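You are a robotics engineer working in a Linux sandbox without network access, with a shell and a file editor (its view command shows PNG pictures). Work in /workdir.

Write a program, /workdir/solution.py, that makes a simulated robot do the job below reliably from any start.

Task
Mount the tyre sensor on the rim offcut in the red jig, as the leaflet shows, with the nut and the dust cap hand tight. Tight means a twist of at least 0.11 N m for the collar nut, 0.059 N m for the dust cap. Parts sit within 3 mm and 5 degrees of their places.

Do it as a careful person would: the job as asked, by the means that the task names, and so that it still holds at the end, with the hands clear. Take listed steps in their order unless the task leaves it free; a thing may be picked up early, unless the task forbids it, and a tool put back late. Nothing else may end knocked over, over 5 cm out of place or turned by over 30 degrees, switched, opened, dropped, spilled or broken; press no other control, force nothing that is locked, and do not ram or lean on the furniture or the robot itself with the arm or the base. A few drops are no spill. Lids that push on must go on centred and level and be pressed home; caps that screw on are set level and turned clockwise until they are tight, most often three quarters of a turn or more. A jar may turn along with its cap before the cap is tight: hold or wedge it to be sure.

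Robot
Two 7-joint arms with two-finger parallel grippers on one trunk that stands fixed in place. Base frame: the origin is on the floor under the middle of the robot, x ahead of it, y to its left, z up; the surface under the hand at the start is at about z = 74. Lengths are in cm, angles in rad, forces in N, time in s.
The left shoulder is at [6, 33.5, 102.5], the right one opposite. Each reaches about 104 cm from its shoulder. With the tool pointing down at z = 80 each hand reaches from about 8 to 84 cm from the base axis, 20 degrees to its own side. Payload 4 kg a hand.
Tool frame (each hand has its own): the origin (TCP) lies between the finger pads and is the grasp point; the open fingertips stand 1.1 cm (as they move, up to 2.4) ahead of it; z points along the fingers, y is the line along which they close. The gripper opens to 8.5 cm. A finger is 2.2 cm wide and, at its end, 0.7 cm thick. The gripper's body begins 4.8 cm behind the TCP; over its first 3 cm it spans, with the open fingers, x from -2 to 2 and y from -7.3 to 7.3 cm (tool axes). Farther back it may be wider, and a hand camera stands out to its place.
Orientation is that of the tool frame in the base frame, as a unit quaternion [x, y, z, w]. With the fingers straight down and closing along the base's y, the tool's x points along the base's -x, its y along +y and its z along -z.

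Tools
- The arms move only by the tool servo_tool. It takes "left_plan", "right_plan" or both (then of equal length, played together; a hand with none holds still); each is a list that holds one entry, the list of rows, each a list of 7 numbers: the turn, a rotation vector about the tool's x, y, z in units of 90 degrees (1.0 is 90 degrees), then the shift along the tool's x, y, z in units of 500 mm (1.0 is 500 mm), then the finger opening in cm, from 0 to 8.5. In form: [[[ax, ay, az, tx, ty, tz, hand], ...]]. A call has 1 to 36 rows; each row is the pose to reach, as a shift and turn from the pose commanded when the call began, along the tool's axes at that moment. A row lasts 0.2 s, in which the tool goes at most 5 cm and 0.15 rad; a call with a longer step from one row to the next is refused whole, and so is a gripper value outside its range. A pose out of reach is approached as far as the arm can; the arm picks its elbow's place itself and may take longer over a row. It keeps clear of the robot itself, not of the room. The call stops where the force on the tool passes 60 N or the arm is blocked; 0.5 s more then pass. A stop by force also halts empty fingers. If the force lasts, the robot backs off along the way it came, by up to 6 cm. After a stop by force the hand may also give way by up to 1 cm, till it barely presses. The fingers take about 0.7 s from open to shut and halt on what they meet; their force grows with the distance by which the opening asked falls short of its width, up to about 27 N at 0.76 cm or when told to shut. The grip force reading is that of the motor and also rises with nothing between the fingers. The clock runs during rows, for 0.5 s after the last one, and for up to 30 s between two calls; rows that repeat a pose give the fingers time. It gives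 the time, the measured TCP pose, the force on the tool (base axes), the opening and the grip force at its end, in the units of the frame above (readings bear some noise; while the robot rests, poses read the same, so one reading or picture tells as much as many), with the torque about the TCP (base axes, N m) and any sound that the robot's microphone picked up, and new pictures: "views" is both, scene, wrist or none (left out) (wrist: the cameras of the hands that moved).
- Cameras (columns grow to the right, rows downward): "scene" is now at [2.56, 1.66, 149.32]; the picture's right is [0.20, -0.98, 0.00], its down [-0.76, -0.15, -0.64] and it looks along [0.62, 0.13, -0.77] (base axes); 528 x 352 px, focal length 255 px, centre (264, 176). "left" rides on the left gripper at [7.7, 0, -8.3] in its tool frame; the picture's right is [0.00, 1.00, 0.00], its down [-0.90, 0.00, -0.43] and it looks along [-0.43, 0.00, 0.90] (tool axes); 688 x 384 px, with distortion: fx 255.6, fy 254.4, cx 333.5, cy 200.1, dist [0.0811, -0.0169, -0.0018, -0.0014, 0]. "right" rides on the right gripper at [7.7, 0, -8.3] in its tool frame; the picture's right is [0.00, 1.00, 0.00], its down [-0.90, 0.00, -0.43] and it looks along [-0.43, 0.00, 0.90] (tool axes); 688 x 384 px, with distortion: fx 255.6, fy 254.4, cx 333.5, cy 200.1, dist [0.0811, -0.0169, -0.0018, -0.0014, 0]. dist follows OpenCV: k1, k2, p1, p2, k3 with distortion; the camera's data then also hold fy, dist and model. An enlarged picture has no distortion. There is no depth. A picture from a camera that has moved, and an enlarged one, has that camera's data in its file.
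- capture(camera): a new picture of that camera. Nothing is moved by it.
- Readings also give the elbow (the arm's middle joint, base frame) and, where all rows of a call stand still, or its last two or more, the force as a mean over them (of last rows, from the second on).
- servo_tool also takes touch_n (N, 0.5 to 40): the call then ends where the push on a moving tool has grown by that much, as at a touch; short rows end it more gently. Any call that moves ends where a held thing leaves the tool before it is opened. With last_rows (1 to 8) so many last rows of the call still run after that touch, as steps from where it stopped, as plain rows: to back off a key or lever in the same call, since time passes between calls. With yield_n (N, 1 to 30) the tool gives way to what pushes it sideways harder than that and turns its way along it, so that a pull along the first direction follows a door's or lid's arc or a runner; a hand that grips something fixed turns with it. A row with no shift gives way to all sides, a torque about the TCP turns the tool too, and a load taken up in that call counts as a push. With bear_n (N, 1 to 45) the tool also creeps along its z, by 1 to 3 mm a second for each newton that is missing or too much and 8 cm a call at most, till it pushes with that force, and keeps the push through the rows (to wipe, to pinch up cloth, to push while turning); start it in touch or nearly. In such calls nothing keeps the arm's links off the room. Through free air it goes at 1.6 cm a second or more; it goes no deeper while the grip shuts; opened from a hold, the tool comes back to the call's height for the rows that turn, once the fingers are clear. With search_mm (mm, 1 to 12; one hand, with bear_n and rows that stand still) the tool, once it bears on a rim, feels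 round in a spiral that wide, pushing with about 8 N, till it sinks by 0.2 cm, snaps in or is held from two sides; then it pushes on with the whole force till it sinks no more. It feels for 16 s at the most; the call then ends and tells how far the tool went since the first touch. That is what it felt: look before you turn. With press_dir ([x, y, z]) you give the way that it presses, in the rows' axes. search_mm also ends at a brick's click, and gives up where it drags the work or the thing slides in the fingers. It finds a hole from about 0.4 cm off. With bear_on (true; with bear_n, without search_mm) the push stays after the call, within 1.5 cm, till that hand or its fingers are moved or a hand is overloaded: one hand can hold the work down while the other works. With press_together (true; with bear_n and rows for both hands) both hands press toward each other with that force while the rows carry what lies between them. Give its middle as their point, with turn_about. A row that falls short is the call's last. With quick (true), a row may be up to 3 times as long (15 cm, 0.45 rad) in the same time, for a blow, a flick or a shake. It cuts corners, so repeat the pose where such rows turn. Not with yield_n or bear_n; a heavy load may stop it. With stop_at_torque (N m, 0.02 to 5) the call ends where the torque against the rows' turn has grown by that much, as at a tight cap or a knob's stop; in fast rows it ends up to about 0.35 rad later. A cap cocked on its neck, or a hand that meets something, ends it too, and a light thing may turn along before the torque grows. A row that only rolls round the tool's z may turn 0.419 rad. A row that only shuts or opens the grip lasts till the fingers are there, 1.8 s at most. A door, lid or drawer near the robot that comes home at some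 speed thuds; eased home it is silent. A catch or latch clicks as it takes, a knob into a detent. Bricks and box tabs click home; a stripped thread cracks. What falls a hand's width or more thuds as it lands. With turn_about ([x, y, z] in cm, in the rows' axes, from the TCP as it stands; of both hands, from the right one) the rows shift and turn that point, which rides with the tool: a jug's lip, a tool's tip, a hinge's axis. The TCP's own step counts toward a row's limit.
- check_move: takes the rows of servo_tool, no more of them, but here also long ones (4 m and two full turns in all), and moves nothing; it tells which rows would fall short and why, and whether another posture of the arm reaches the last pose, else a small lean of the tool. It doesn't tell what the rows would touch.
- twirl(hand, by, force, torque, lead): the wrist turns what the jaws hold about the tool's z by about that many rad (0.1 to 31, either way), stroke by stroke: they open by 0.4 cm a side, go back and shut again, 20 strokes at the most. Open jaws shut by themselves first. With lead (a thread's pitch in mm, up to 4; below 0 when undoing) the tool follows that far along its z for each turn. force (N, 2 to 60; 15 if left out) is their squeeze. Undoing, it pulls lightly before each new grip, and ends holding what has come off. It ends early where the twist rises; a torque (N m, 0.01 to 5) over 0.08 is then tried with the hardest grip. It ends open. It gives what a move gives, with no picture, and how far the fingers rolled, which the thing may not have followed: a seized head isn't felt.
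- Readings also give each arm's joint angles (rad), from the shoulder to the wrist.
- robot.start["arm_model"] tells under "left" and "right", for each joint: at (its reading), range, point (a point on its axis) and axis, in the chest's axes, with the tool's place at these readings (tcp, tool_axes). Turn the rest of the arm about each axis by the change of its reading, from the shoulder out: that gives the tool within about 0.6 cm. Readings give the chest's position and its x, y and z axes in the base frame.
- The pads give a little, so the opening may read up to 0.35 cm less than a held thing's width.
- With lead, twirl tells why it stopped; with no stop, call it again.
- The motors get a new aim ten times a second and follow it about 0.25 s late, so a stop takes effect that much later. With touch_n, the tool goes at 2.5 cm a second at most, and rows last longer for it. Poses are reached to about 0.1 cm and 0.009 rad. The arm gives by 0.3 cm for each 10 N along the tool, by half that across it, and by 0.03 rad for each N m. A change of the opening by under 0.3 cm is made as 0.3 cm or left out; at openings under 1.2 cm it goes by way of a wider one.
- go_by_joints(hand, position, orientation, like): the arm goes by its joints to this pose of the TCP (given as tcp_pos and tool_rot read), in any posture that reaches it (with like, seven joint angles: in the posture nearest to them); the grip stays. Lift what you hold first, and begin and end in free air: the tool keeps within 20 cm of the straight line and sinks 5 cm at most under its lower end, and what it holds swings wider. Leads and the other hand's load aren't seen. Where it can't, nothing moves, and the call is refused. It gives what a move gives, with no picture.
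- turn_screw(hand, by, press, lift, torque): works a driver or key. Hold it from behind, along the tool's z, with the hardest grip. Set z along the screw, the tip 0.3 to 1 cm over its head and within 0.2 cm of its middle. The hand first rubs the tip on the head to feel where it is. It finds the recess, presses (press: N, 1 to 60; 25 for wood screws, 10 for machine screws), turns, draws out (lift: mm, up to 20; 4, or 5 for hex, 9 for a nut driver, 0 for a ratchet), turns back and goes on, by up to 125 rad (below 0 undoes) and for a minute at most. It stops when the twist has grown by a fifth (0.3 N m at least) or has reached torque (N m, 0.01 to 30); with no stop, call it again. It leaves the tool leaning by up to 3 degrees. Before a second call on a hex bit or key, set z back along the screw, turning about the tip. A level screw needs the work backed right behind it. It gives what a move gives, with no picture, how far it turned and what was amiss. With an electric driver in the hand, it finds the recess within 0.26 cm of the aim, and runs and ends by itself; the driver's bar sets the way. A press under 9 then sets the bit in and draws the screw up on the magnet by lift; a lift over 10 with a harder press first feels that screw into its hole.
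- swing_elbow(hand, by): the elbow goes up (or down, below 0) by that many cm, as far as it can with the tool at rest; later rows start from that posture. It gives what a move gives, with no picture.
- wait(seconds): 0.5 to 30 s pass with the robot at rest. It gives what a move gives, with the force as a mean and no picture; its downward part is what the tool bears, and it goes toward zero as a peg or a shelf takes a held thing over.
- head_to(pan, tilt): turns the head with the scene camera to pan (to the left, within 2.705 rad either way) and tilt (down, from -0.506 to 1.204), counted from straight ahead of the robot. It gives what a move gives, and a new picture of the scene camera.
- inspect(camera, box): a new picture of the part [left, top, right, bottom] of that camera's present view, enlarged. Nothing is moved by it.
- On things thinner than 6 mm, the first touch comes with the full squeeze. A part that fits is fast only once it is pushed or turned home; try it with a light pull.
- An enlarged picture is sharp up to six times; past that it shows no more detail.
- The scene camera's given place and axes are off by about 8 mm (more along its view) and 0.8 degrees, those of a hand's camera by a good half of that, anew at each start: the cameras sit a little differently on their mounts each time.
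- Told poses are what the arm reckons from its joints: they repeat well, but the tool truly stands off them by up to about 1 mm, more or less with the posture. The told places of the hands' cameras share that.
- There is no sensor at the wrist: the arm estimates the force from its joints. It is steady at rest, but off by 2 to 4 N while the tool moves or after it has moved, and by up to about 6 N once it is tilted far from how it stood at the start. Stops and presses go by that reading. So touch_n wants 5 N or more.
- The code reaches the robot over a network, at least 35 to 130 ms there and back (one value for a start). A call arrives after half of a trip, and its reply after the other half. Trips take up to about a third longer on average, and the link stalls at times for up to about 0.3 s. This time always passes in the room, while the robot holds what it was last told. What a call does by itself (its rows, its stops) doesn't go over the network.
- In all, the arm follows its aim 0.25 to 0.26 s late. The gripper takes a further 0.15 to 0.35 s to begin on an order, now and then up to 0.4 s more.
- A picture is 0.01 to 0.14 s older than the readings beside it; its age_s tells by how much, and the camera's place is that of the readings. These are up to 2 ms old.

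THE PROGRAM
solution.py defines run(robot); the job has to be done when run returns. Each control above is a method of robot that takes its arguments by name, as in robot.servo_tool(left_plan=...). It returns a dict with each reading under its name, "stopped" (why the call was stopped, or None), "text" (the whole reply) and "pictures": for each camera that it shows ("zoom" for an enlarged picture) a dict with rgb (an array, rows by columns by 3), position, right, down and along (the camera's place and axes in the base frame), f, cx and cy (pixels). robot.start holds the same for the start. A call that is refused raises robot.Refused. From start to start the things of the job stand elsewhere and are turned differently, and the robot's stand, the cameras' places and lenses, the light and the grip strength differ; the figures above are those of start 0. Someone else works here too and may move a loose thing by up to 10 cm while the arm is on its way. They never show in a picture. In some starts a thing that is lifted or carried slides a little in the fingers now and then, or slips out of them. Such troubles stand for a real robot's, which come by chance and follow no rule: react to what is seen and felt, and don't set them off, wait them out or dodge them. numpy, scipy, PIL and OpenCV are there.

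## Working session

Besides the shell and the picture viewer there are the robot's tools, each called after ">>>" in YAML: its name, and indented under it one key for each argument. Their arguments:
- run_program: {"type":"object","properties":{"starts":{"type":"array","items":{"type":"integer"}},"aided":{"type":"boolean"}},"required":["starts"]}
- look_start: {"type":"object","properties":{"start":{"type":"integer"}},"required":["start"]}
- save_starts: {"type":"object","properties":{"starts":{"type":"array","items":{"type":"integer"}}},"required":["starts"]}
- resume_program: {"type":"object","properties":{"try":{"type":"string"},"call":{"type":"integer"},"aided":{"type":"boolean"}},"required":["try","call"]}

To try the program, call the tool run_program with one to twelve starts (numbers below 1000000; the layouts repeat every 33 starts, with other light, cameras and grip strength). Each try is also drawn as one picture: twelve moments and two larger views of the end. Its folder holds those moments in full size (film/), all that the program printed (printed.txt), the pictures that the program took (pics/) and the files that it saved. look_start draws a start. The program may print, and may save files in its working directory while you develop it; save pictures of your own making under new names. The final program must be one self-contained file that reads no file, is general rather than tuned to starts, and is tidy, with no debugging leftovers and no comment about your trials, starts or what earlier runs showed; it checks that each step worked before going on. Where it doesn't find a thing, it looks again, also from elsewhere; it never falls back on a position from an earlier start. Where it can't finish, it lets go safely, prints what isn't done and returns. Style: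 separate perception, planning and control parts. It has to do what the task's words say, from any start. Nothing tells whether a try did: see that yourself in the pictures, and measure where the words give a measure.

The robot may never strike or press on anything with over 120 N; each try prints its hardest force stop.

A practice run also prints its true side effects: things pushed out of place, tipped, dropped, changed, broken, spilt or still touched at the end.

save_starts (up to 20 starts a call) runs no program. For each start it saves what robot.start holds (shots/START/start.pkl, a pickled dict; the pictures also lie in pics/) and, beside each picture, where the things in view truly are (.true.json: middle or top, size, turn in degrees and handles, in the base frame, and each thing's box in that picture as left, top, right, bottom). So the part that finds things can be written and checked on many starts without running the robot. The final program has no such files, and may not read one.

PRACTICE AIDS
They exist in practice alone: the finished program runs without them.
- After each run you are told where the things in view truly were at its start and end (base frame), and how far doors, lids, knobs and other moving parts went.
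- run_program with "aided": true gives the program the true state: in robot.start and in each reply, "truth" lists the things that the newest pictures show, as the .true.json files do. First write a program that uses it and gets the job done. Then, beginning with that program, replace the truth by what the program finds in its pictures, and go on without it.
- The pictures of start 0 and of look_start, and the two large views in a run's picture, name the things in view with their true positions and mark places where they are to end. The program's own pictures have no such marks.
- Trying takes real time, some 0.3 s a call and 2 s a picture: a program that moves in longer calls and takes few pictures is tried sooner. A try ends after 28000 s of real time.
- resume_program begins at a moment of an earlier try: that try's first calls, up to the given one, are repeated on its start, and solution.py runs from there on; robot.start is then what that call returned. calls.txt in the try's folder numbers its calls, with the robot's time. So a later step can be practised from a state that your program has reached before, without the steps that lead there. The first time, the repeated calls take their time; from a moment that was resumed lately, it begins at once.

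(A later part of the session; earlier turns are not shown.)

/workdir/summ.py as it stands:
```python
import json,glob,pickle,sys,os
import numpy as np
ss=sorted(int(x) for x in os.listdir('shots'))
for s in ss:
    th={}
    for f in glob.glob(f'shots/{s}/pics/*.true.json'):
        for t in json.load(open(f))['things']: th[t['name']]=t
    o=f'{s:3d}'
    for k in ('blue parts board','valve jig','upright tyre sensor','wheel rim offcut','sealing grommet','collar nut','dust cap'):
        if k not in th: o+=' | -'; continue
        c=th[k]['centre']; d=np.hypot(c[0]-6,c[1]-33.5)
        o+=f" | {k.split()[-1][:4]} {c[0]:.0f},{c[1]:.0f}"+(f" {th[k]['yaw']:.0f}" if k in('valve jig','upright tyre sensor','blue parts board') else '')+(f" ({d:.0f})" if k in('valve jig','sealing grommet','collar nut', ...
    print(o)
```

```bash
cd /workdir && ls -la . dev src runs && cat src/10_geometry.py && cat dev/base.py dev/util.py
```

```text
.:
total 44
drwxr-xr-x  8 agent agent 4096 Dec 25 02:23 .
drwxr-xr-x 22 root  root  4096 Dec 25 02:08 ..
drwxr-xr-x  2 agent agent 4096 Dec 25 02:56 dev
-rw-r--r--  1 agent agent 1005 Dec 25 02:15 mont.py
drwxr-xr-x  2 agent agent 4096 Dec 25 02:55 pics
drwxr-xr-x 13 agent agent 4096 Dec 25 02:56 runs
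drwxr-xr-x 24 agent agent 4096 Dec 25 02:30 shots
-rw-r--r--  1 agent agent 3951 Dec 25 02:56 solution.py
drwxr-xr-x  2 agent agent 4096 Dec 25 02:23 src
drwxr-xr-x  3 agent agent 4096 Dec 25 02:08 start0
-rw-r--r--  1 agent agent  769 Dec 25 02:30 summ.py

dev:
total 100
drwxr-xr-x 2 agent agent 4096 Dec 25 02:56 .
drwxr-xr-x 8 agent agent 4096 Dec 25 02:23 ..
-rw-r--r-- 1 agent agent 2539 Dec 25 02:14 base.py
-rw-r--r-- 1 agent agent 2033 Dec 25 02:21 cal0.py
-rw-r--r-- 1 agent agent 1468 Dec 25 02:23 cal1.py
-rw-r--r-- 1 agent agent 1042 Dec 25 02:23 cal2.py
-rw-r--r-- 1 agent agent 1030 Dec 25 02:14 e1.py
-rw-r--r-- 1 agent agent 2201 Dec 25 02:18 e2.py
-rw-r--r-- 1 agent agent 1776 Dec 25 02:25 e3.py
-rw-r--r-- 1 agent agent 1647 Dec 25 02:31 e4.py
-rw-r--r-- 1 agent agent 1803 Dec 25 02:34 e5.py
-rw-r--r-- 1 agent agent 2416 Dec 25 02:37 e6.py
-rw-r--r-- 1 agent agent  805 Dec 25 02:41 e7.py
-rw-r--r-- 1 agent agent  951 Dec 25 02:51 e8.py
-rw-r--r-- 1 agent agent 1037 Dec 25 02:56 e9.py
-rw-r--r-- 1 agent agent 1383 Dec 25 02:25 fing.py
-rw-r--r-- 1 agent agent 5546 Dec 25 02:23 fit0.py
-rw-r--r-- 1 agent agent  176 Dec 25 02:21 m6.npy
-rw-r--r-- 1 agent agent 3637 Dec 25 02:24 meas.py
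-rw-r--r-- 1 agent agent  880 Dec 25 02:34 meas2.py
-rw-r--r-- 1 agent agent  473 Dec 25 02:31 shot.py
-rw-r--r-- 1 agent agent  375 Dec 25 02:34 util.py
-rw-r--r-- 1 agent agent  208 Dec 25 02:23 x6.npy
-rw-r--r-- 1 agent agent  208 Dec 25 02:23 x6b.npy

runs:
total 52
drwxr-xr-x 13 agent agent 4096 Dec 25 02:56 .
drwxr-xr-x  8 agent agent 4096 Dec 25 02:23 ..
drwxr-xr-x  4 agent agent 4096 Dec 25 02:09 001_start0
drwxr-xr-x  4 agent agent 4096 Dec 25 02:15 003_start4
drwxr-xr-x  4 agent agent 4096 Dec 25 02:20 004_start6
drwxr-xr-x  4 agent agent 4096 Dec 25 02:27 005_start6
drwxr-xr-x  4 agent agent 4096 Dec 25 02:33 007_start6
drwxr-xr-x  4 agent agent 4096 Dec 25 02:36 008_start6
drwxr-xr-x  4 agent agent 4096 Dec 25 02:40 009_start6
drwxr-xr-x  4 agent agent 4096 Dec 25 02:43 010_start6
drwxr-xr-x  4 agent agent 4096 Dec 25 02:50 011_start6
drwxr-xr-x  4 agent agent 4096 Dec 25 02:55 012_start6
drwxr-xr-x  4 agent agent 4096 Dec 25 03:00 013_start6

src:
total 16
drwxr-xr-x 2 agent agent 4096 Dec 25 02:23 .
drwxr-xr-x 8 agent agent 4096 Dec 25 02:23 ..
-rw-r--r-- 1 agent agent 5872 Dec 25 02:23 10_geometry.py
import itertools

import cv2
import numpy as np
from scipy.spatial import ConvexHull
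from scipy.spatial.transform import Rotation

# ======================================================================================
# Geometry. Lengths are in cm, angles in rad; a pose is a 4 x 4 matrix.
# ======================================================================================

X, Y, Z = np.eye(3)


def unit(v):
    v = np.asarray(v, float)
    return v / np.maximum(np.linalg.norm(v, axis=-1, keepdims=True), 1e-12)


def pose(position=(0, 0, 0), axes=np.eye(3)):
    out = np.eye(4)
    out[:3, :3], out[:3, 3] = axes, position
    return out


def shift(x=0.0, y=0.0, z=0.0):
    return pose((x, y, z))


def turn(axis, angle):
    return pose(axes=cv2.Rodrigues(np.asarray(axis, float) * angle)[0])


def nudge(six):
    """The pose given by a shift and a rotation vector."""
    return pose(six[:3], cv2.Rodrigues(np.array(six[3:6], float))[0])


def six_of(p):
    return np.r_[p[:3, 3], Rotation.from_matrix(p[:3, :3]).as_rotvec()]


def inverse(p):
    return pose(-p[:3, :3].T @ p[:3, 3], p[:3, :3].T)


def apply(p, points):
    return np.asarray(points, float) @ p[:3, :3].T + p[:3, 3]


def heading(p):
    return float(np.arctan2(p[1, 0], p[0, 0]))


def lean(p):
    """How far a pose's z axis is off the vertical."""
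    return float(np.arccos(np.clip(p[2, 2], -1, 1)))


def wrap(angle, period=2 * np.pi):
    return (angle + period / 2) % period - period / 2


def upright(position, yaw=0.0):
    return shift(*position) @ turn(Z, yaw)


class Shape:
    """Sample points on the edges of a body, with the convex solids that can hide them."""

    SKIN = 0.02

    def __init__(self, spacing):
        self.spacing = spacing
        self.points, self.tangents, self.radii = np.zeros((0, 3)), np.zeros((0, 3)), np.zeros(0)
        self.faces = np.zeros((0, 2, 3))
        self.solids, self.corners = [], np.zeros((0, 3))

    def _add(self, points, tangents, radius=0.0, faces=0.0):
        for r in ([radius, -radius] if radius else [0.0]):
            self.points = np.vstack([self.points, points])
            self.tangents = np.vstack([self.tangents, np.broadcast_to(tangents, points.shape)])
            self.radii = np.r_[self.radii, np.full(len(points), r)]
            self.faces = np.vstack([self.faces, np.broadcast_to(faces, (len(points), 2, 3))])

    def line(self, a, b, radius=0.0, faces=0.0):
        """A sharp edge, the outline of a rod, or the rounded edge between faces with these two normals."""
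        a, b = np.array(a, float), np.array(b, float)
        count = max(1, int(np.linalg.norm(b - a) / self.spacing + 0.537))
        self._add(a + np.outer((np.arange(count) + 0.5) / count, b - a), unit(b - a), radius, faces)

    def loop(self, points):
        for a, b in zip(points, np.roll(points, -1, axis=0)):
            self.line(a, b)

    def circle(self, radius, z, x=0.0, y=0.0):
        count = max(12, int(2 * np.pi * radius / self.spacing + 0.537))
        ring = polygon(1.0, 0.0, count)
        self._add(radius * ring + (x, y, z), np.cross(Z, ring))

    def solid(self, corners, bevel=0.0):
        corners = np.array(corners, float)
        planes = ConvexHull(corners).equations
        planes = planes[np.unique(planes.round(5), axis=0, return_index=True)[1]]
        self.solids.append(planes + (0, 0, 0, self.SKIN + 0.3 * bevel))
        self.corners = np.vstack([self.corners, corners])

    def prism(self, face, sweep, edges=True):
        face = np.array(face, float)
        self.solid(np.vstack([face, face + sweep]))
        if edges:
            self.loop(face)
            self.loop(face + sweep)
            for corner in face:
                self.line(corner, corner + sweep)

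    def box(self, xs, ys, zs, bevel=0.0, edges=True):
        self.solid(list(itertools.product(xs, ys, zs)), bevel)
        core = [(min(s) + bevel, max(s) - bevel) for s in (xs, ys, zs)]
        for a, b in itertools.combinations(itertools.product(*core), 2):
            across = np.equal(a, b)
            if edges and across.sum() == 2:
                self.line(a, b, bevel, np.diag(np.sign(a - np.mean(core, axis=1)))[across])

    def drum(self, radius, low, high, x=0.0, y=0.0, top_radius=None):
        """An upright cylinder, or with a top radius a cone, without its end circles."""
        self.solid(np.vstack([polygon(radius, low, 16), polygon(top_radius or radius, high, 16)]) + (x, y, 0))
        if top_radius is None:
            self.line((x, y, low), (x, y, high), radius)

    def contour(self, eye, chosen=slice(None)):
        """The edge points as they lie for an eye at this place in the body's frame."""
        points = self.points[chosen]
        return points + self.radii[chosen, None] * unit(np.cross(self.tangents[chosen], points - eye))

    def on_surface(self, eye):
        """Which of the contour points lie on the part of a rounded edge that really exists."""
        outward = self.contour(eye) - self.points
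        return np.all(np.einsum("nk,nfk->nf", outward, self.faces) >= 0, axis=1)

    def hides(self, eye, points):
        """Which points the body hides from the eye, both given in its own frame."""
        hidden = np.zeros(len(points), bool)
        for planes in self.solids:
            start = planes[:, :3] @ eye + planes[:, 3]
            rate = (points - eye) @ planes[:, :3].T
            cut = -start / np.where(np.abs(rate) < 1e-9, 1e-9, rate)
            enter = np.where(rate <= -1e-9, cut, 0.0).max(axis=1)
            leave = np.where(rate > -1e-9, cut, 1.0).min(axis=1)
            hidden |= np.maximum(enter, 0.0) < np.minimum(leave, 1.0)
        return hidden


def polygon(radius, z, count):
    angles = np.arange(count) * 2 * np.pi / count
    return np.stack([radius * np.cos(angles), radius * np.sin(angles), np.full(count, float(z))], axis=1)

import numpy as np, pickle, cv2, json
from scipy.spatial.transform import Rotation as Rot
np.set_printoptions(precision=3, suppress=True, linewidth=200)
DOWN=np.diag([-1.,1.,-1.])
def down(yaw=0., pitch=0.):
    return Rot.from_euler('z',yaw,degrees=True).as_matrix()@Rot.from_euler('y',-pitch,degrees=True).as_matrix()@DOWN
class Arm:
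    def __init__(s,robot,side):
        s.robot=robot; s.side=side; s.take(robot.start); s.open=8.5
    def take(s,r):
        s.r=r
        s.p=np.array(r[s.side+'_tcp_pos'],float); s.R=Rot.from_quat(r[s.side+'_tool_rot']).as_matrix()
        s.f=np.array(r[s.side+'_contact_force']); s.w=r[s.side+'_width']; s.tq=np.array(r[s.side+'_wrist_torque'])
        s.q=np.array(r[s.side+'_joint angles'])
        return r
    def show(s,tag=''):
        print(tag,s.side,'t',s.r['time_s'],'p',s.p,'rv',np.degrees(Rot.from_matrix(s.R@DOWN.T).as_rotvec()),'f',s.f,'tq',s.tq,'w',s.w,s.r[s.side+'_finger_force'],'q',s.q,'stop',s.r['stopped'])
    def send(s,rows,views='none',**kw):
        return s.take(s.robot.servo_tool(**{s.side+'_plan':[rows]},views=views,**kw))
    def move(s,p=None,R=None,w=None,step=4.,turn=0.14,hold=0,views='none',**kw):
        p=s.p if p is None else np.array(p,float); R=s.R if R is None else R
        if w is not None: s.open=w
        t=s.R.T@(p-s.p); rv=Rot.from_matrix(s.R.T@R).as_rotvec()
        n=int(max(1,np.ceil(np.linalg.norm(t)/step),np.ceil(np.linalg.norm(rv)/turn)))
        if n+hold>36:
            s.move(s.p+(p-s.p)/2,s.R@Rot.from_rotvec(rv/2).as_matrix(),step=step,turn=turn,**kw)
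            return s.move(p,R,step=step,turn=turn,hold=hold,views=views,**kw)
        rows=[[*(rv*min(k/n,1)/(np.pi/2)),*(t*min(k/n,1)/50),s.open] for k in range(1,n+hold+1)]
        return s.send([[float(x) for x in r] for r in rows],views=views,**kw)
    def grip(s,w,**kw):
        s.open=w
        return s.send([[0,0,0,0,0,0,w]],**kw)
def project(pic,P):
    d=np.asarray(P,float)-pic['position']
    x=d@pic['right']/(d@pic['along']); y=d@pic['down']/(d@pic['along'])
    if 'dist' in pic:
        k1,k2,p1,p2,k3=pic['dist']; r2=x*x+y*y; g=1+k1*r2+k2*r2*r2+k3*r2**3
        x,y=x*g+2*p1*x*y+p2*(r2+2*x*x), y*g+p1*(r2+2*y*y)+2*p2*x*y
    return np.stack([pic['cx']+pic['f']*x,pic['cy']+pic.get('fy',pic['f'])*y],-1)
def zoom_at(robot,cam,pic,P,half):
    u,v=project(pic,P); H,W=pic['rgb'].shape[:2]
    hw=half; hh=half*H/W
    u=np.clip(u,hw,W-hw); v=np.clip(v,hh,H-hh)
    return robot.inspect(camera=cam,box=[int(u-hw),int(v-hh),int(u+hw),int(v+hh)])['pictures']['zoom']
def tip(w): return 1.1+np.sqrt(5.75**2-(3.7-(8.5-w)/2)**2)-4.4
def fine(L,p,R,n=2):
    for k in range(n):
        if np.abs(np.array(p)-L.p).max()<0.05: break
        L.move(p,R,hold=1)
def hand(robot,s): return robot.inspect(camera=s,box=[250,205,420,300])
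def snd(r): return [l for l in r['text'].split('\n') if not l.startswith(('left_','right_','chest','head','time'))]
```

```bash
cd /workdir && cat dev/fit0.py dev/cal1.py dev/meas.py dev/meas2.py dev/fing.py && python3 summ.py
```

```text
exec(open('/workdir/src/10_geometry.py').read())
import pickle
np.set_printoptions(precision=3,suppress=True,linewidth=200)
class View:
    def __init__(self, picture):
        self.rgb = np.ascontiguousarray(picture["rgb"][..., :3])
        axes = np.stack([picture["right"], picture["down"], picture["along"]], axis=1)
        self.told = pose(picture["position"], Rotation.from_matrix(axes).as_matrix())
        self.focal = np.array([picture["f"], picture.get("fy", picture["f"])], float)
        self.centre = np.array([picture["cx"], picture["cy"]], float) - 0.5
        self.dist = np.array(picture.get("dist", np.zeros(5)), float)
        self.size = np.array(self.rgb.shape[1::-1])
        self.tone = cv2.GaussianBlur(np.log(self.rgb.astype(np.float32) + 25.0), (0, 0), 1.0)
    def pixels(self, local):
        x, y = (local[:, :2] / np.maximum(local[:, 2:], 1e-3)).T
        k1, k2, p1, p2, k3 = self.dist
        r2 = np.minimum(x * x + y * y, 3.0)
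        gain = 1 + r2 * (k1 + r2 * (k2 + r2 * k3))
        bent = np.stack([x * gain + 2 * p1 * x * y + p2 * (r2 + 2 * x * x),
                         y * gain + 2 * p2 * x * y + p1 * (r2 + 2 * y * y)], axis=1)
        return bent * self.focal + self.centre
    def edges_across(self, pixels, normals, reach):
        steps = np.arange(-reach - 2, reach + 3)
        along = normals[:, ::-1] * (1, -1)
        profile = 0
        for side in (-2.0, 0.0, 2.0):
            at = ((pixels + side * along)[:, None] + steps[:, None] * normals[:, None]).astype(np.float32)
            profile = profile + cv2.remap(self.tone, at[..., 0], at[..., 1], cv2.INTER_LINEAR, borderMode=cv2.BORDER_REPLICATE) / 3
        slope = np.linalg.norm(profile[:, 2:] - profile[:, :-2], axis=2) / 2
        a, b, c = slope[:, :-2], slope[:, 1:-1], slope[:, 2:]
        peak = (b >= a) & (b > c)
        where = steps[2:-2] + np.where(peak, 0.5 * (a - c) / np.minimum(a - 2 * b + c, -1e-9), 0)
        strength = np.where(peak, b**2 / (b**2 + 0.04**2), 0)*(1+np.minimum(b,0.3)/0.3)/2
        best = np.argsort(-strength, axis=1)[:, :6]
        return np.take_along_axis(where, best, 1), np.take_along_axis(strength, best, 1)

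def outline(view, shape, local, chosen=slice(None)):
    return view.pixels(apply(local, shape.contour(inverse(local)[:3, 3], chosen)))

def visible(view, shape, local, others):
    eye = inverse(local)[:3, 3]
    points = shape.contour(eye)
    seen = apply(local, points)
    pixels = view.pixels(seen)
    run = view.pixels(apply(local, points + 0.01 * shape.tangents)) - pixels
    good = shape.on_surface(eye) & (seen[:, 2] > 1) & np.all((pixels > 4) & (pixels < view.size - 5), axis=1)
    good &= np.linalg.norm(run, axis=1) * seen[:, 2] > 0.002 * view.focal[0]
    for body, at in [(shape, local)] + list(others):
        back = inverse(at)
        good[good] = ~body.hides(back[:3, 3], apply(back, seen[good]))
    chosen = np.flatnonzero(good)
    return chosen, pixels[chosen], unit(run[chosen, ::-1] * (1, -1))

def fit(layout, x0, spread, reaches=(16, 8, 4), start=None):
    """layout(x) -> list of (view, shape, local, others)"""
    x0 = np.array(x0, float); x = x0.copy() if start is None else np.array(start,float); spread = np.array(spread, float)
    free = np.flatnonzero(spread > 0)
    for reach in reaches:
        terms = layout(x)
        picks = [visible(*term) for term in terms]
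        found = [t[0].edges_across(p[1], p[2], reach) for t, p in zip(terms, picks) if len(p[0])]
        where, strength = (np.vstack(part) for part in zip(*found))
        def offsets(z):
            return np.concatenate([np.sum((outline(*t[:3], p[0]) - p[1]) * p[2], axis=1) for t, p in zip(layout(z), picks)])
        jac = np.stack([offsets(x + 1e-5 * np.eye(len(x))[k]) / 1e-5 for k in free], axis=1)
        step = np.zeros(len(free))
        for sigma in np.geomspace(reach / 2, max(reach / 6, 0.6), 12):
            miss = where - (jac @ step)[:, None]
            like = strength * np.exp(-0.5 * (miss / sigma) ** 2)
            share = like / (like.sum(axis=1, keepdims=True) + 0.1)
            weight = share.sum(axis=1) / 4
            prior = 1 / spread[free] ** 2
            info = jac.T @ (jac * weight[:, None]) + np.diag(prior)
            step = np.linalg.solve(info, jac.T @ (share * where).sum(axis=1) / 4 + prior * (x0 - x)[free])
        x[free] += step
    miss = where - (jac @ step)[:, None]
    hit = ((np.abs(miss) < 1.5) & (strength > 0.15)).any(axis=1)
    sd=np.zeros(len(x)); sd[free]=np.sqrt(np.diag(np.linalg.inv(info)))
    k=np.cumsum([0]+[len(p[0]) for p in picks])
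    return x, np.array([hit[a:b].mean() if b>a else 0 for a,b in zip(k[:-1],k[1:])]), sd

def draw(terms, scale=2, crop=None):
    view=terms[0][0]
    im=np.clip(255*(view.rgb[...,::-1]/255.)**0.7,0,255).astype(np.uint8)
    im=cv2.resize(im,None,fx=scale,fy=scale,interpolation=cv2.INTER_CUBIC)
    P=[]
    for t in terms:
        c,px,n=visible(*t); P.append(px)
        for p in px: cv2.circle(im,tuple(int(round(16*((a+.5)*scale-.5))) for a in p),14,(0,255,255),-1,cv2.LINE_AA,4)
    P=np.vstack(P)
    if crop and len(P):
        c=((P.min(0)+P.max(0))/2*scale).astype(int); w,h=crop
        im=cv2.getRectSubPix(im,(w,h),(float(c[0]),float(c[1])))
    return im[::-1,::-1]
def tile(ims,cols,out='pics/m.png'):
    h=max(i.shape[0] for i in ims); w=max(i.shape[1] for i in ims)
    M=np.zeros((h*((len(ims)+cols-1)//cols),w*cols,3),np.uint8)
    for k,i in enumerate(ims): M[k//cols*h:k//cols*h+i.shape[0],k%cols*w:k%cols*w+i.shape[1]]=i
    cv2.imwrite(out,M)
exec(open('/workdir/dev/fit0.py').read())
V=pickle.load(open('runs/004_start6/views.pkl','rb'))
D=dict(bx=6.5,by=4,bz=1.5,bev=0.15,lx=4.05,ly0=-3.75,ly1=-2.25,px0=4.45,px1=5.95,py=1.7,pz=5.3,pin=5.2,pr=0.3,ptr=0.22,ptz=6.4,sx0=2.6,sx1=3.35,sx2=3.85,sy0=0.75,sy1=1.25,sz=3.1,ch=0.15,chz=0.2)
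def jig(d):
    s=Shape(0.3); g=type('d',(),d)
    s.box((-g.bx,g.bx),(-g.by,g.by),(0,g.bz),g.bev)
    s.loop([(-g.lx,g.ly0,g.bz),(g.lx,g.ly0,g.bz),(g.lx,g.ly1,g.bz),(-g.lx,g.ly1,g.bz)])
    for k in (-1,1):
        s.box((k*g.px0,k*g.px1),(-g.py,g.py),(g.bz,g.pz),0.06)
        s.drum(g.pr,g.pz,g.ptz-0.2,k*g.pin); s.circle(g.ptr,g.ptz,k*g.pin); s.circle(g.pr,g.pz,k*g.pin)
        s.prism([(k*x,-g.sy1,z) for x,z in ((g.sx1,g.bz),(g.sx1,g.sz-g.chz),(g.sx1+g.ch,g.sz),(g.sx2,g.sz),(g.sx2,g.bz))],(0,2*g.sy1,0))
        for j in (-1,1):
            s.prism([(k*g.sx0,j*y,z) for y,z in ((g.sy0,g.bz),(g.sy0,g.sz-g.chz),(g.sy0+g.ch,g.sz),(g.sy1,g.sz),(g.sy1,g.bz))],(k*(g.sx1-g.sx0),0,0))
    return s
if __name__=='__main__':
    views=[View(v['pic']) for v in V if v['tag']=='jig']
    S=jig(D)
    def lay(x,S=S):
        J=upright(x[6:9],x[9]); M=nudge(x[:6])
        return [(v,S,inverse(v.told@M)@J,[]) for v in views]
    x0=np.r_[np.zeros(6),60.5,11.6,75.1,np.radians(61)]
    x,hit,sd=fit(lay,x0,[.5]*3+[.01]*3+[.1,.1,.1,.02],(32,24,16,8,4))
    print(x,hit,sd)
    tile([draw([t],1.5,(800,560)) for t in [lay(x)[i] for i in (0,7,10,11)]],2)
    np.save('dev/x6.npy',x)
exec(open('/workdir/dev/fit0.py').read())
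import functools
def measure(views,build,D,fixed,p0,yaw0,mount,reaches=(16,12,8,6,4,4),mount_free=False,fine=(5,5,4,4,3,3),sd0=.1,pv=(.02,.001),ps=(.2,.2,.03,.03)):
    keys=list(D); n=len(keys)
    @functools.lru_cache(64)
    def sh(t): return build(type('d',(),dict(zip(keys,t))))
    def lay(x):
        S=sh(tuple(x[10:10+n])); J=upright(x[6:9],x[9]); M=nudge(x[:6]); e=x[10+n:].reshape(-1,6)
        return [(v,S,inverse(v.told@M)@J@nudge(e[g]),[]) for g,v in enumerate(views)]
    x0=np.r_[mount,p0,yaw0,[D[k] for k in keys],np.zeros(6*len(views))]
    sp=np.r_[np.array([.4]*3+[.008]*3)*mount_free,ps,[0 if k in fixed else sd0 for k in keys],np.tile([pv[0]]*3+[pv[1]]*3,len(views))]
    sp0=sp.copy(); sp0[10:10+n]=0
    x,hit,sd=fit(lay,x0,sp0,reaches); print(hit)
    x,hit,sd=fit(lay,x0,sp,fine,start=x)
    print(x[:10],hit); print({k:round(float(a),3) for k,a in zip(keys,x[10:])})
    return x,lay(x)
def sensor(g):
    s=Shape(0.15)
    arc=np.linspace(0,np.pi/2,5)
    prof=[(g.x,0)]+[(g.x-g.c+g.c*np.cos(a),g.h-g.c+g.c*np.sin(a)) for a in arc]
    prof=prof+[(-x,z) for x,z in prof[::-1]]
    s.prism([(x,-g.y,z) for x,z in prof],(0,2*g.y,0),edges=False)
    for k in (-1,1):
        pts=[(x,k*g.y,z) for x,z in prof[1:-1]]
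        for a,b in zip(pts[:-1],pts[1:]): s.line(a,b)
        s.line((-2.5,k*g.y,0),(2.5,k*g.y,0))
        for j in (-1,1): s.line((j*g.x,k*g.y,1.3),(j*g.x,k*g.y,g.h-g.c))
    s.drum(g.fr,g.h,g.fz); s.circle(g.fr,g.fz); s.circle(g.fr,g.h)
    s.drum(g.r1,g.fz,g.z1); s.circle(g.r1,g.fz); s.circle(g.r2,g.z1b)
    s.drum(g.r2,g.z1b,g.z2); s.circle(g.r2,g.z2); s.circle(g.r3,g.z3); s.drum(g.r2,g.z2,g.z3,top_radius=g.r3)
    return s
def rim(g):
    s=Shape(0.3)
    s.prism([(-g.x,y,z) for y,z in ((g.y0,0),(g.y0,g.t),(g.y1,g.t),(g.y1b,0))],(2*g.x,0,0),edges=False)
    s.prism([(-g.x,y,z) for y,z in ((g.y1,g.t),(g.y2,g.z2),(g.y3,g.z3),(g.y1b,0))],(2*g.x,0,0),edges=False)
    s.prism([(-g.x,y,z) for y,z in ((g.y2,g.z2),(g.y2,g.z4),(g.y5,g.h),(g.y3,g.z5),(g.y3,g.z3))],(2*g.x,0,0),edges=False)
    prof=((g.y0,0),(g.y0,g.t),(g.y1,g.t),(g.y2,g.z2),(g.y2,g.z4),(g.y5,g.h),(g.y3,g.z5),(g.y3,g.z3),(g.y1b,0))
    for k in (-1,1): s.loop([(k*g.x,y,z) for y,z in prof]); s.circle(g.hr,g.t,k*g.hx)
    for y,z in prof: s.line((-g.x,y,z),(g.x,y,z))
    s.circle(g.cr,g.t)
    return s
def cap(g):
    s=Shape(0.08)
    s.drum(g.r,0,g.z1); s.drum(g.r,g.z1,g.h,top_radius=g.r2); s.circle(g.r,0); s.circle(g.r,g.z1); s.circle(g.r2,g.h)
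    return s
def grommet(g):
    s=Shape(0.1)
    s.drum(g.r,0,g.z1); s.drum(g.r2,g.z1,g.h); s.circle(g.r,0); s.circle(g.r,g.z1); s.circle(g.r2,g.z1); s.circle(g.r2,g.h); s.circle(g.r3,g.h)
    return s
if __name__=='__main__':
    V=pickle.load(open('runs/004_start6/views.pkl','rb')); m=np.load('dev/x6b.npy')[:6]
    vs=lambda t:[View(v['pic']) for v in V if v['tag']==t]
    x,l1=measure(vs('upright tyre sensor'),sensor,dict(x=3.35,y=.7,h=3.0,c=.6,fr=.75,fz=3.15,r1=.48,z1=5.8,z1b=5.9,r2=.39,z2=7.05,r3=.3,z3=7.2),(),(59.9,29.05,75.2),-np.pi/2,m,(24,16,12,8,6,4,4))
    x,l2=measure(vs('wheel rim offcut'),rim,dict(x=6.2,y0=-2.4,t=.4,y1=2.3,y1b=2.5,y2=2.8,z2=.8,y3=3.2,z3=.6,z4=1.95,y5=3.0,h=2.1,z5=1.95,hr=.37,hx=5.1,cr=.7),(),(70.4,31.05,75.97),-np.pi/2,m,ps=(.2,.2,.005,.03))
    x,l3=measure(vs('dust cap'),cap,dict(r=.65,z1=1.4,h=1.55,r2=.5),(),(47.9,-7.3,75.2),0,m,(32,16,8,6,4))
    x,l4=measure(vs('grommet'),grommet,dict(r=.92,z1=.3,h=.75,r2=.62,r3=.48),(),(68,-7,75.9),0,np.zeros(6),(32,24,16,8,6,4),False,sd0=.03,pv=(.3,.001))
    tile([draw([t],1.3,(600,480)) for t in (l1[1],l1[4],l3[1],l2[4],l2[1],l4[1])],3)
exec(open('/workdir/dev/meas.py').read().split("if __name__")[0])
import glob
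def nut(g):
    s=Shape(0.1)
    s.drum(g.r,0,g.z1); s.circle(g.r,0); s.circle(g.r,g.z1)
    s.prism(polygon(g.hx,g.z2,6),(0,0,g.h-g.z2)); s.circle(g.r3,g.h); s.circle(g.r2,g.z2)
    return s
V=pickle.load(open('runs/007_start6/views.pkl','rb')); m=np.load('dev/x6b.npy')[:6]
vs=lambda t:[View(v['pic']) for v in V if v['tag']==t]
x,l1=measure(vs('grommet'),grommet,dict(r=.92,z1=.3,h=.75,r2=.64,r3=.48),(),(51.95,0.1,75.1),0,m,(32,24,16,8,6,4),sd0=.03)
x,l2=measure(vs('nut'),nut,dict(r=.92,z1=.2,z2=.3,r2=.85,h=1.88,hx=.81,r3=.48),(),(59.38,-4.0,75.1),np.radians(181),m,(24,16,8,6,4),sd0=.03,ps=(.2,.2,.02,.3))
Zs=sorted(glob.glob('runs/007_start6/pics/*zoom.png'))
tile([cv2.imread(f)[::-1,::-1][:,84:604] for f in Zs[:3]]+[draw([t],1.3,(520,384)) for t in (l1[0],l1[1],l1[3],l2[0],l2[1],l2[3])],3)
exec(open('/workdir/dev/meas.py').read().split("if __name__")[0])
V=pickle.load(open('runs/004_start6/views.pkl','rb')); m=np.load('dev/x6b.npy')[:6]
# nominal mount from the told poses
Ms=[inverse(pose(v['p'],v['R']))@View(v['pic']).told for v in V if v['side']=='left']
print(np.mean([six_of(M) for M in Ms],0),np.std([six_of(M) for M in Ms],0)); MN=nudge(np.mean([six_of(M) for M in Ms],0)); print(MN)
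Ms=[inverse(pose(v['p'],v['R']))@View(v['pic']).told for v in V if v['side']=='right']
print(np.mean([six_of(M) for M in Ms],0))
F=[v for v in V if v['tag']=='fingers']; views=[View(v['pic']) for v in F]
def pad(g):
    s=Shape(0.12)
    prof=[(-g.x,-g.l),(-g.x,-g.c),(-g.x2,0),(g.x2,0),(g.x,-g.c),(g.x,-g.l)]
    s.prism([(x,0,z) for x,z in prof],(0,g.t,0))
    return s
D=dict(x=1.1,x2=0.75,c=1.4,l=3.75,t=0.75,z0=1.1,L=5.75,a=3.7,dy=0.); keys=list(D); n=len(keys)
def lay(x):
    g=type('d',(),dict(zip(keys,x[6:]))); S=pad(g); out=[]
    for v,f in zip(views,F):
        w=f['w']; z=g.z0+np.sqrt(g.L**2-(g.a-(8.5-w)/2)**2)-np.sqrt(g.L**2-g.a**2)
        for k in (0,np.pi): out.append((v,S,inverse(MN@nudge(x[:6]))@turn(Z,k)@shift(0,w/2+g.dy,z),[]))
    return out
x0=np.r_[m,[D[k] for k in keys]]
L=lay(x0)
def dr(T):
    v=T[0][0]; old=v.rgb; v.rgb=(255*(old/255.)**0.7).astype(np.uint8); im=draw(T,1.2); v.rgb=old; return im
tile([dr(L[2*i:2*i+2]) for i in (0,1,2,4)],2)
  0 | boar 63,9 -90 | jig 72,15 95 (69) | sens 60,29 -90 | offc 71,31 | grom 68,-7 (74) | nut 71,-14 (80) | cap 49,-4 (57)
  1 | boar 63,4 -90 | jig 66,7 -18 (66) | sens 60,24 -90 | offc 71,26 | grom 68,-12 (77) | nut 59,-10 (69) | cap 51,-12 (64)
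  2 | boar 63,9 -90 | jig 64,15 -124 (61) | sens 60,29 -90 | offc 71,31 | grom 68,-7 (74) | nut 63,-14 (74) | cap 56,3 (59)
  3 | boar 68,14 -90 | jig 65,4 -99 (66) | sens 65,34 -90 | offc 76,36 | grom 73,-2 (76) | nut 70,-9 (77) | cap 54,-3 (61)
  4 | boar 63,9 -90 | jig 67,15 -99 (64) | sens 60,29 -90 | offc 71,31 | grom 68,-7 (74) | nut 72,-14 (81) | cap 50,1 (55)
  5 | boar 68,14 -90 | jig 69,10 -56 (67) | sens 65,34 -90 | offc 76,36 | grom 73,-2 (76) | nut 68,-9 (75) | cap 53,-1 (58)
  6 | boar 63,9 -90 | jig 60,12 61 (59) | sens 60,29 -90 | offc 71,31 | grom 68,-7 (74) | nut 60,-4 (65) | cap 48,-7 (59)
  7 | boar 63,9 -90 | jig 70,13 108 (67) | sens 60,29 -90 | offc 71,31 | grom 68,-7 (74) | nut 63,-14 (74) | cap 58,18 (54)
  8 | boar 63,9 -90 | jig 67,10 -133 (66) | sens 60,29 -90 | offc 71,31 | grom 68,-7 (74) | nut 69,-13 (78) | cap 54,25 (49)
  9 | boar 63,9 -90 | jig 62,13 -119 (59) | sens 60,29 -90 | offc 71,31 | grom 68,-7 (74) | nut 63,-14 (74) | cap 54,2 (57)
 10 | boar 63,4 -90 | jig 70,5 152 (70) | sens 60,24 -90 | offc 71,26 | grom 68,-12 (77) | nut 59,-15 (72) | cap 47,-15 (64)
 11 | boar 63,9 -90 | jig 66,11 57 (64) | sens 60,29 -90 | offc 71,31 | grom 68,-7 (74) | nut 59,-12 (70) | cap 55,23 (50)
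 12 | boar 68,-1 -90 | jig 70,-1 -113 (73) | sens 65,19 -90 | offc 76,21 | grom 73,-17 (84) | nut 66,-23 (82) | cap 63,9 (62)
 13 | boar 63,9 -90 | jig 72,4 121 (72) | sens 60,29 -90 | offc 71,31 | grom 68,-7 (74) | nut 63,-14 (74) | cap 52,17 (49)
 14 | boar 63,9 -90 | jig 70,11 105 (68) | sens 60,29 -90 | offc 71,31 | grom 68,-7 (74) | nut 63,-14 (74) | cap 50,2 (54)
 15 | boar 63,9 -90 | jig 60,13 -77 (58) | sens 60,29 -90 | offc 71,31 | grom 68,-7 (74) | nut 63,-14 (74) | cap 50,20 (46)
 16 | boar 68,14 -90 | jig 69,12 96 (66) | sens 65,34 -90 | offc 76,36 | grom 73,-2 (76) | nut 68,-9 (75) | cap 53,4 (55)
 17 | boar 63,9 -90 | jig 60,12 87 (58) | sens 60,29 -90 | offc 71,31 | grom 68,-7 (74) | nut 63,-14 (74) | cap 53,14 (51)
 18 | boar 68,9 -90 | jig 69,2 176 (70) | sens 65,29 -90 | offc 76,31 | grom 73,-7 (78) | nut 68,-14 (78) | cap 62,-15 (74)
 19 | boar 63,-1 -90 | jig 61,-6 85 (68) | sens 60,19 -90 | offc 71,21 | grom 68,-17 (80) | nut 73,-23 (88) | cap 50,-4 (58)
 20 | boar 63,9 -90 | jig 70,11 -85 (68) | sens 60,29 -90 | offc 71,31 | grom 68,-7 (74) | nut 74,-15 (83) | cap 57,24 (52)
 21 | boar 63,-1 -90 | jig 66,5 49 (67) | sens 60,19 -90 | offc 71,21 | grom 68,-17 (80) | nut 63,-24 (81) | cap 54,-3 (60)
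```

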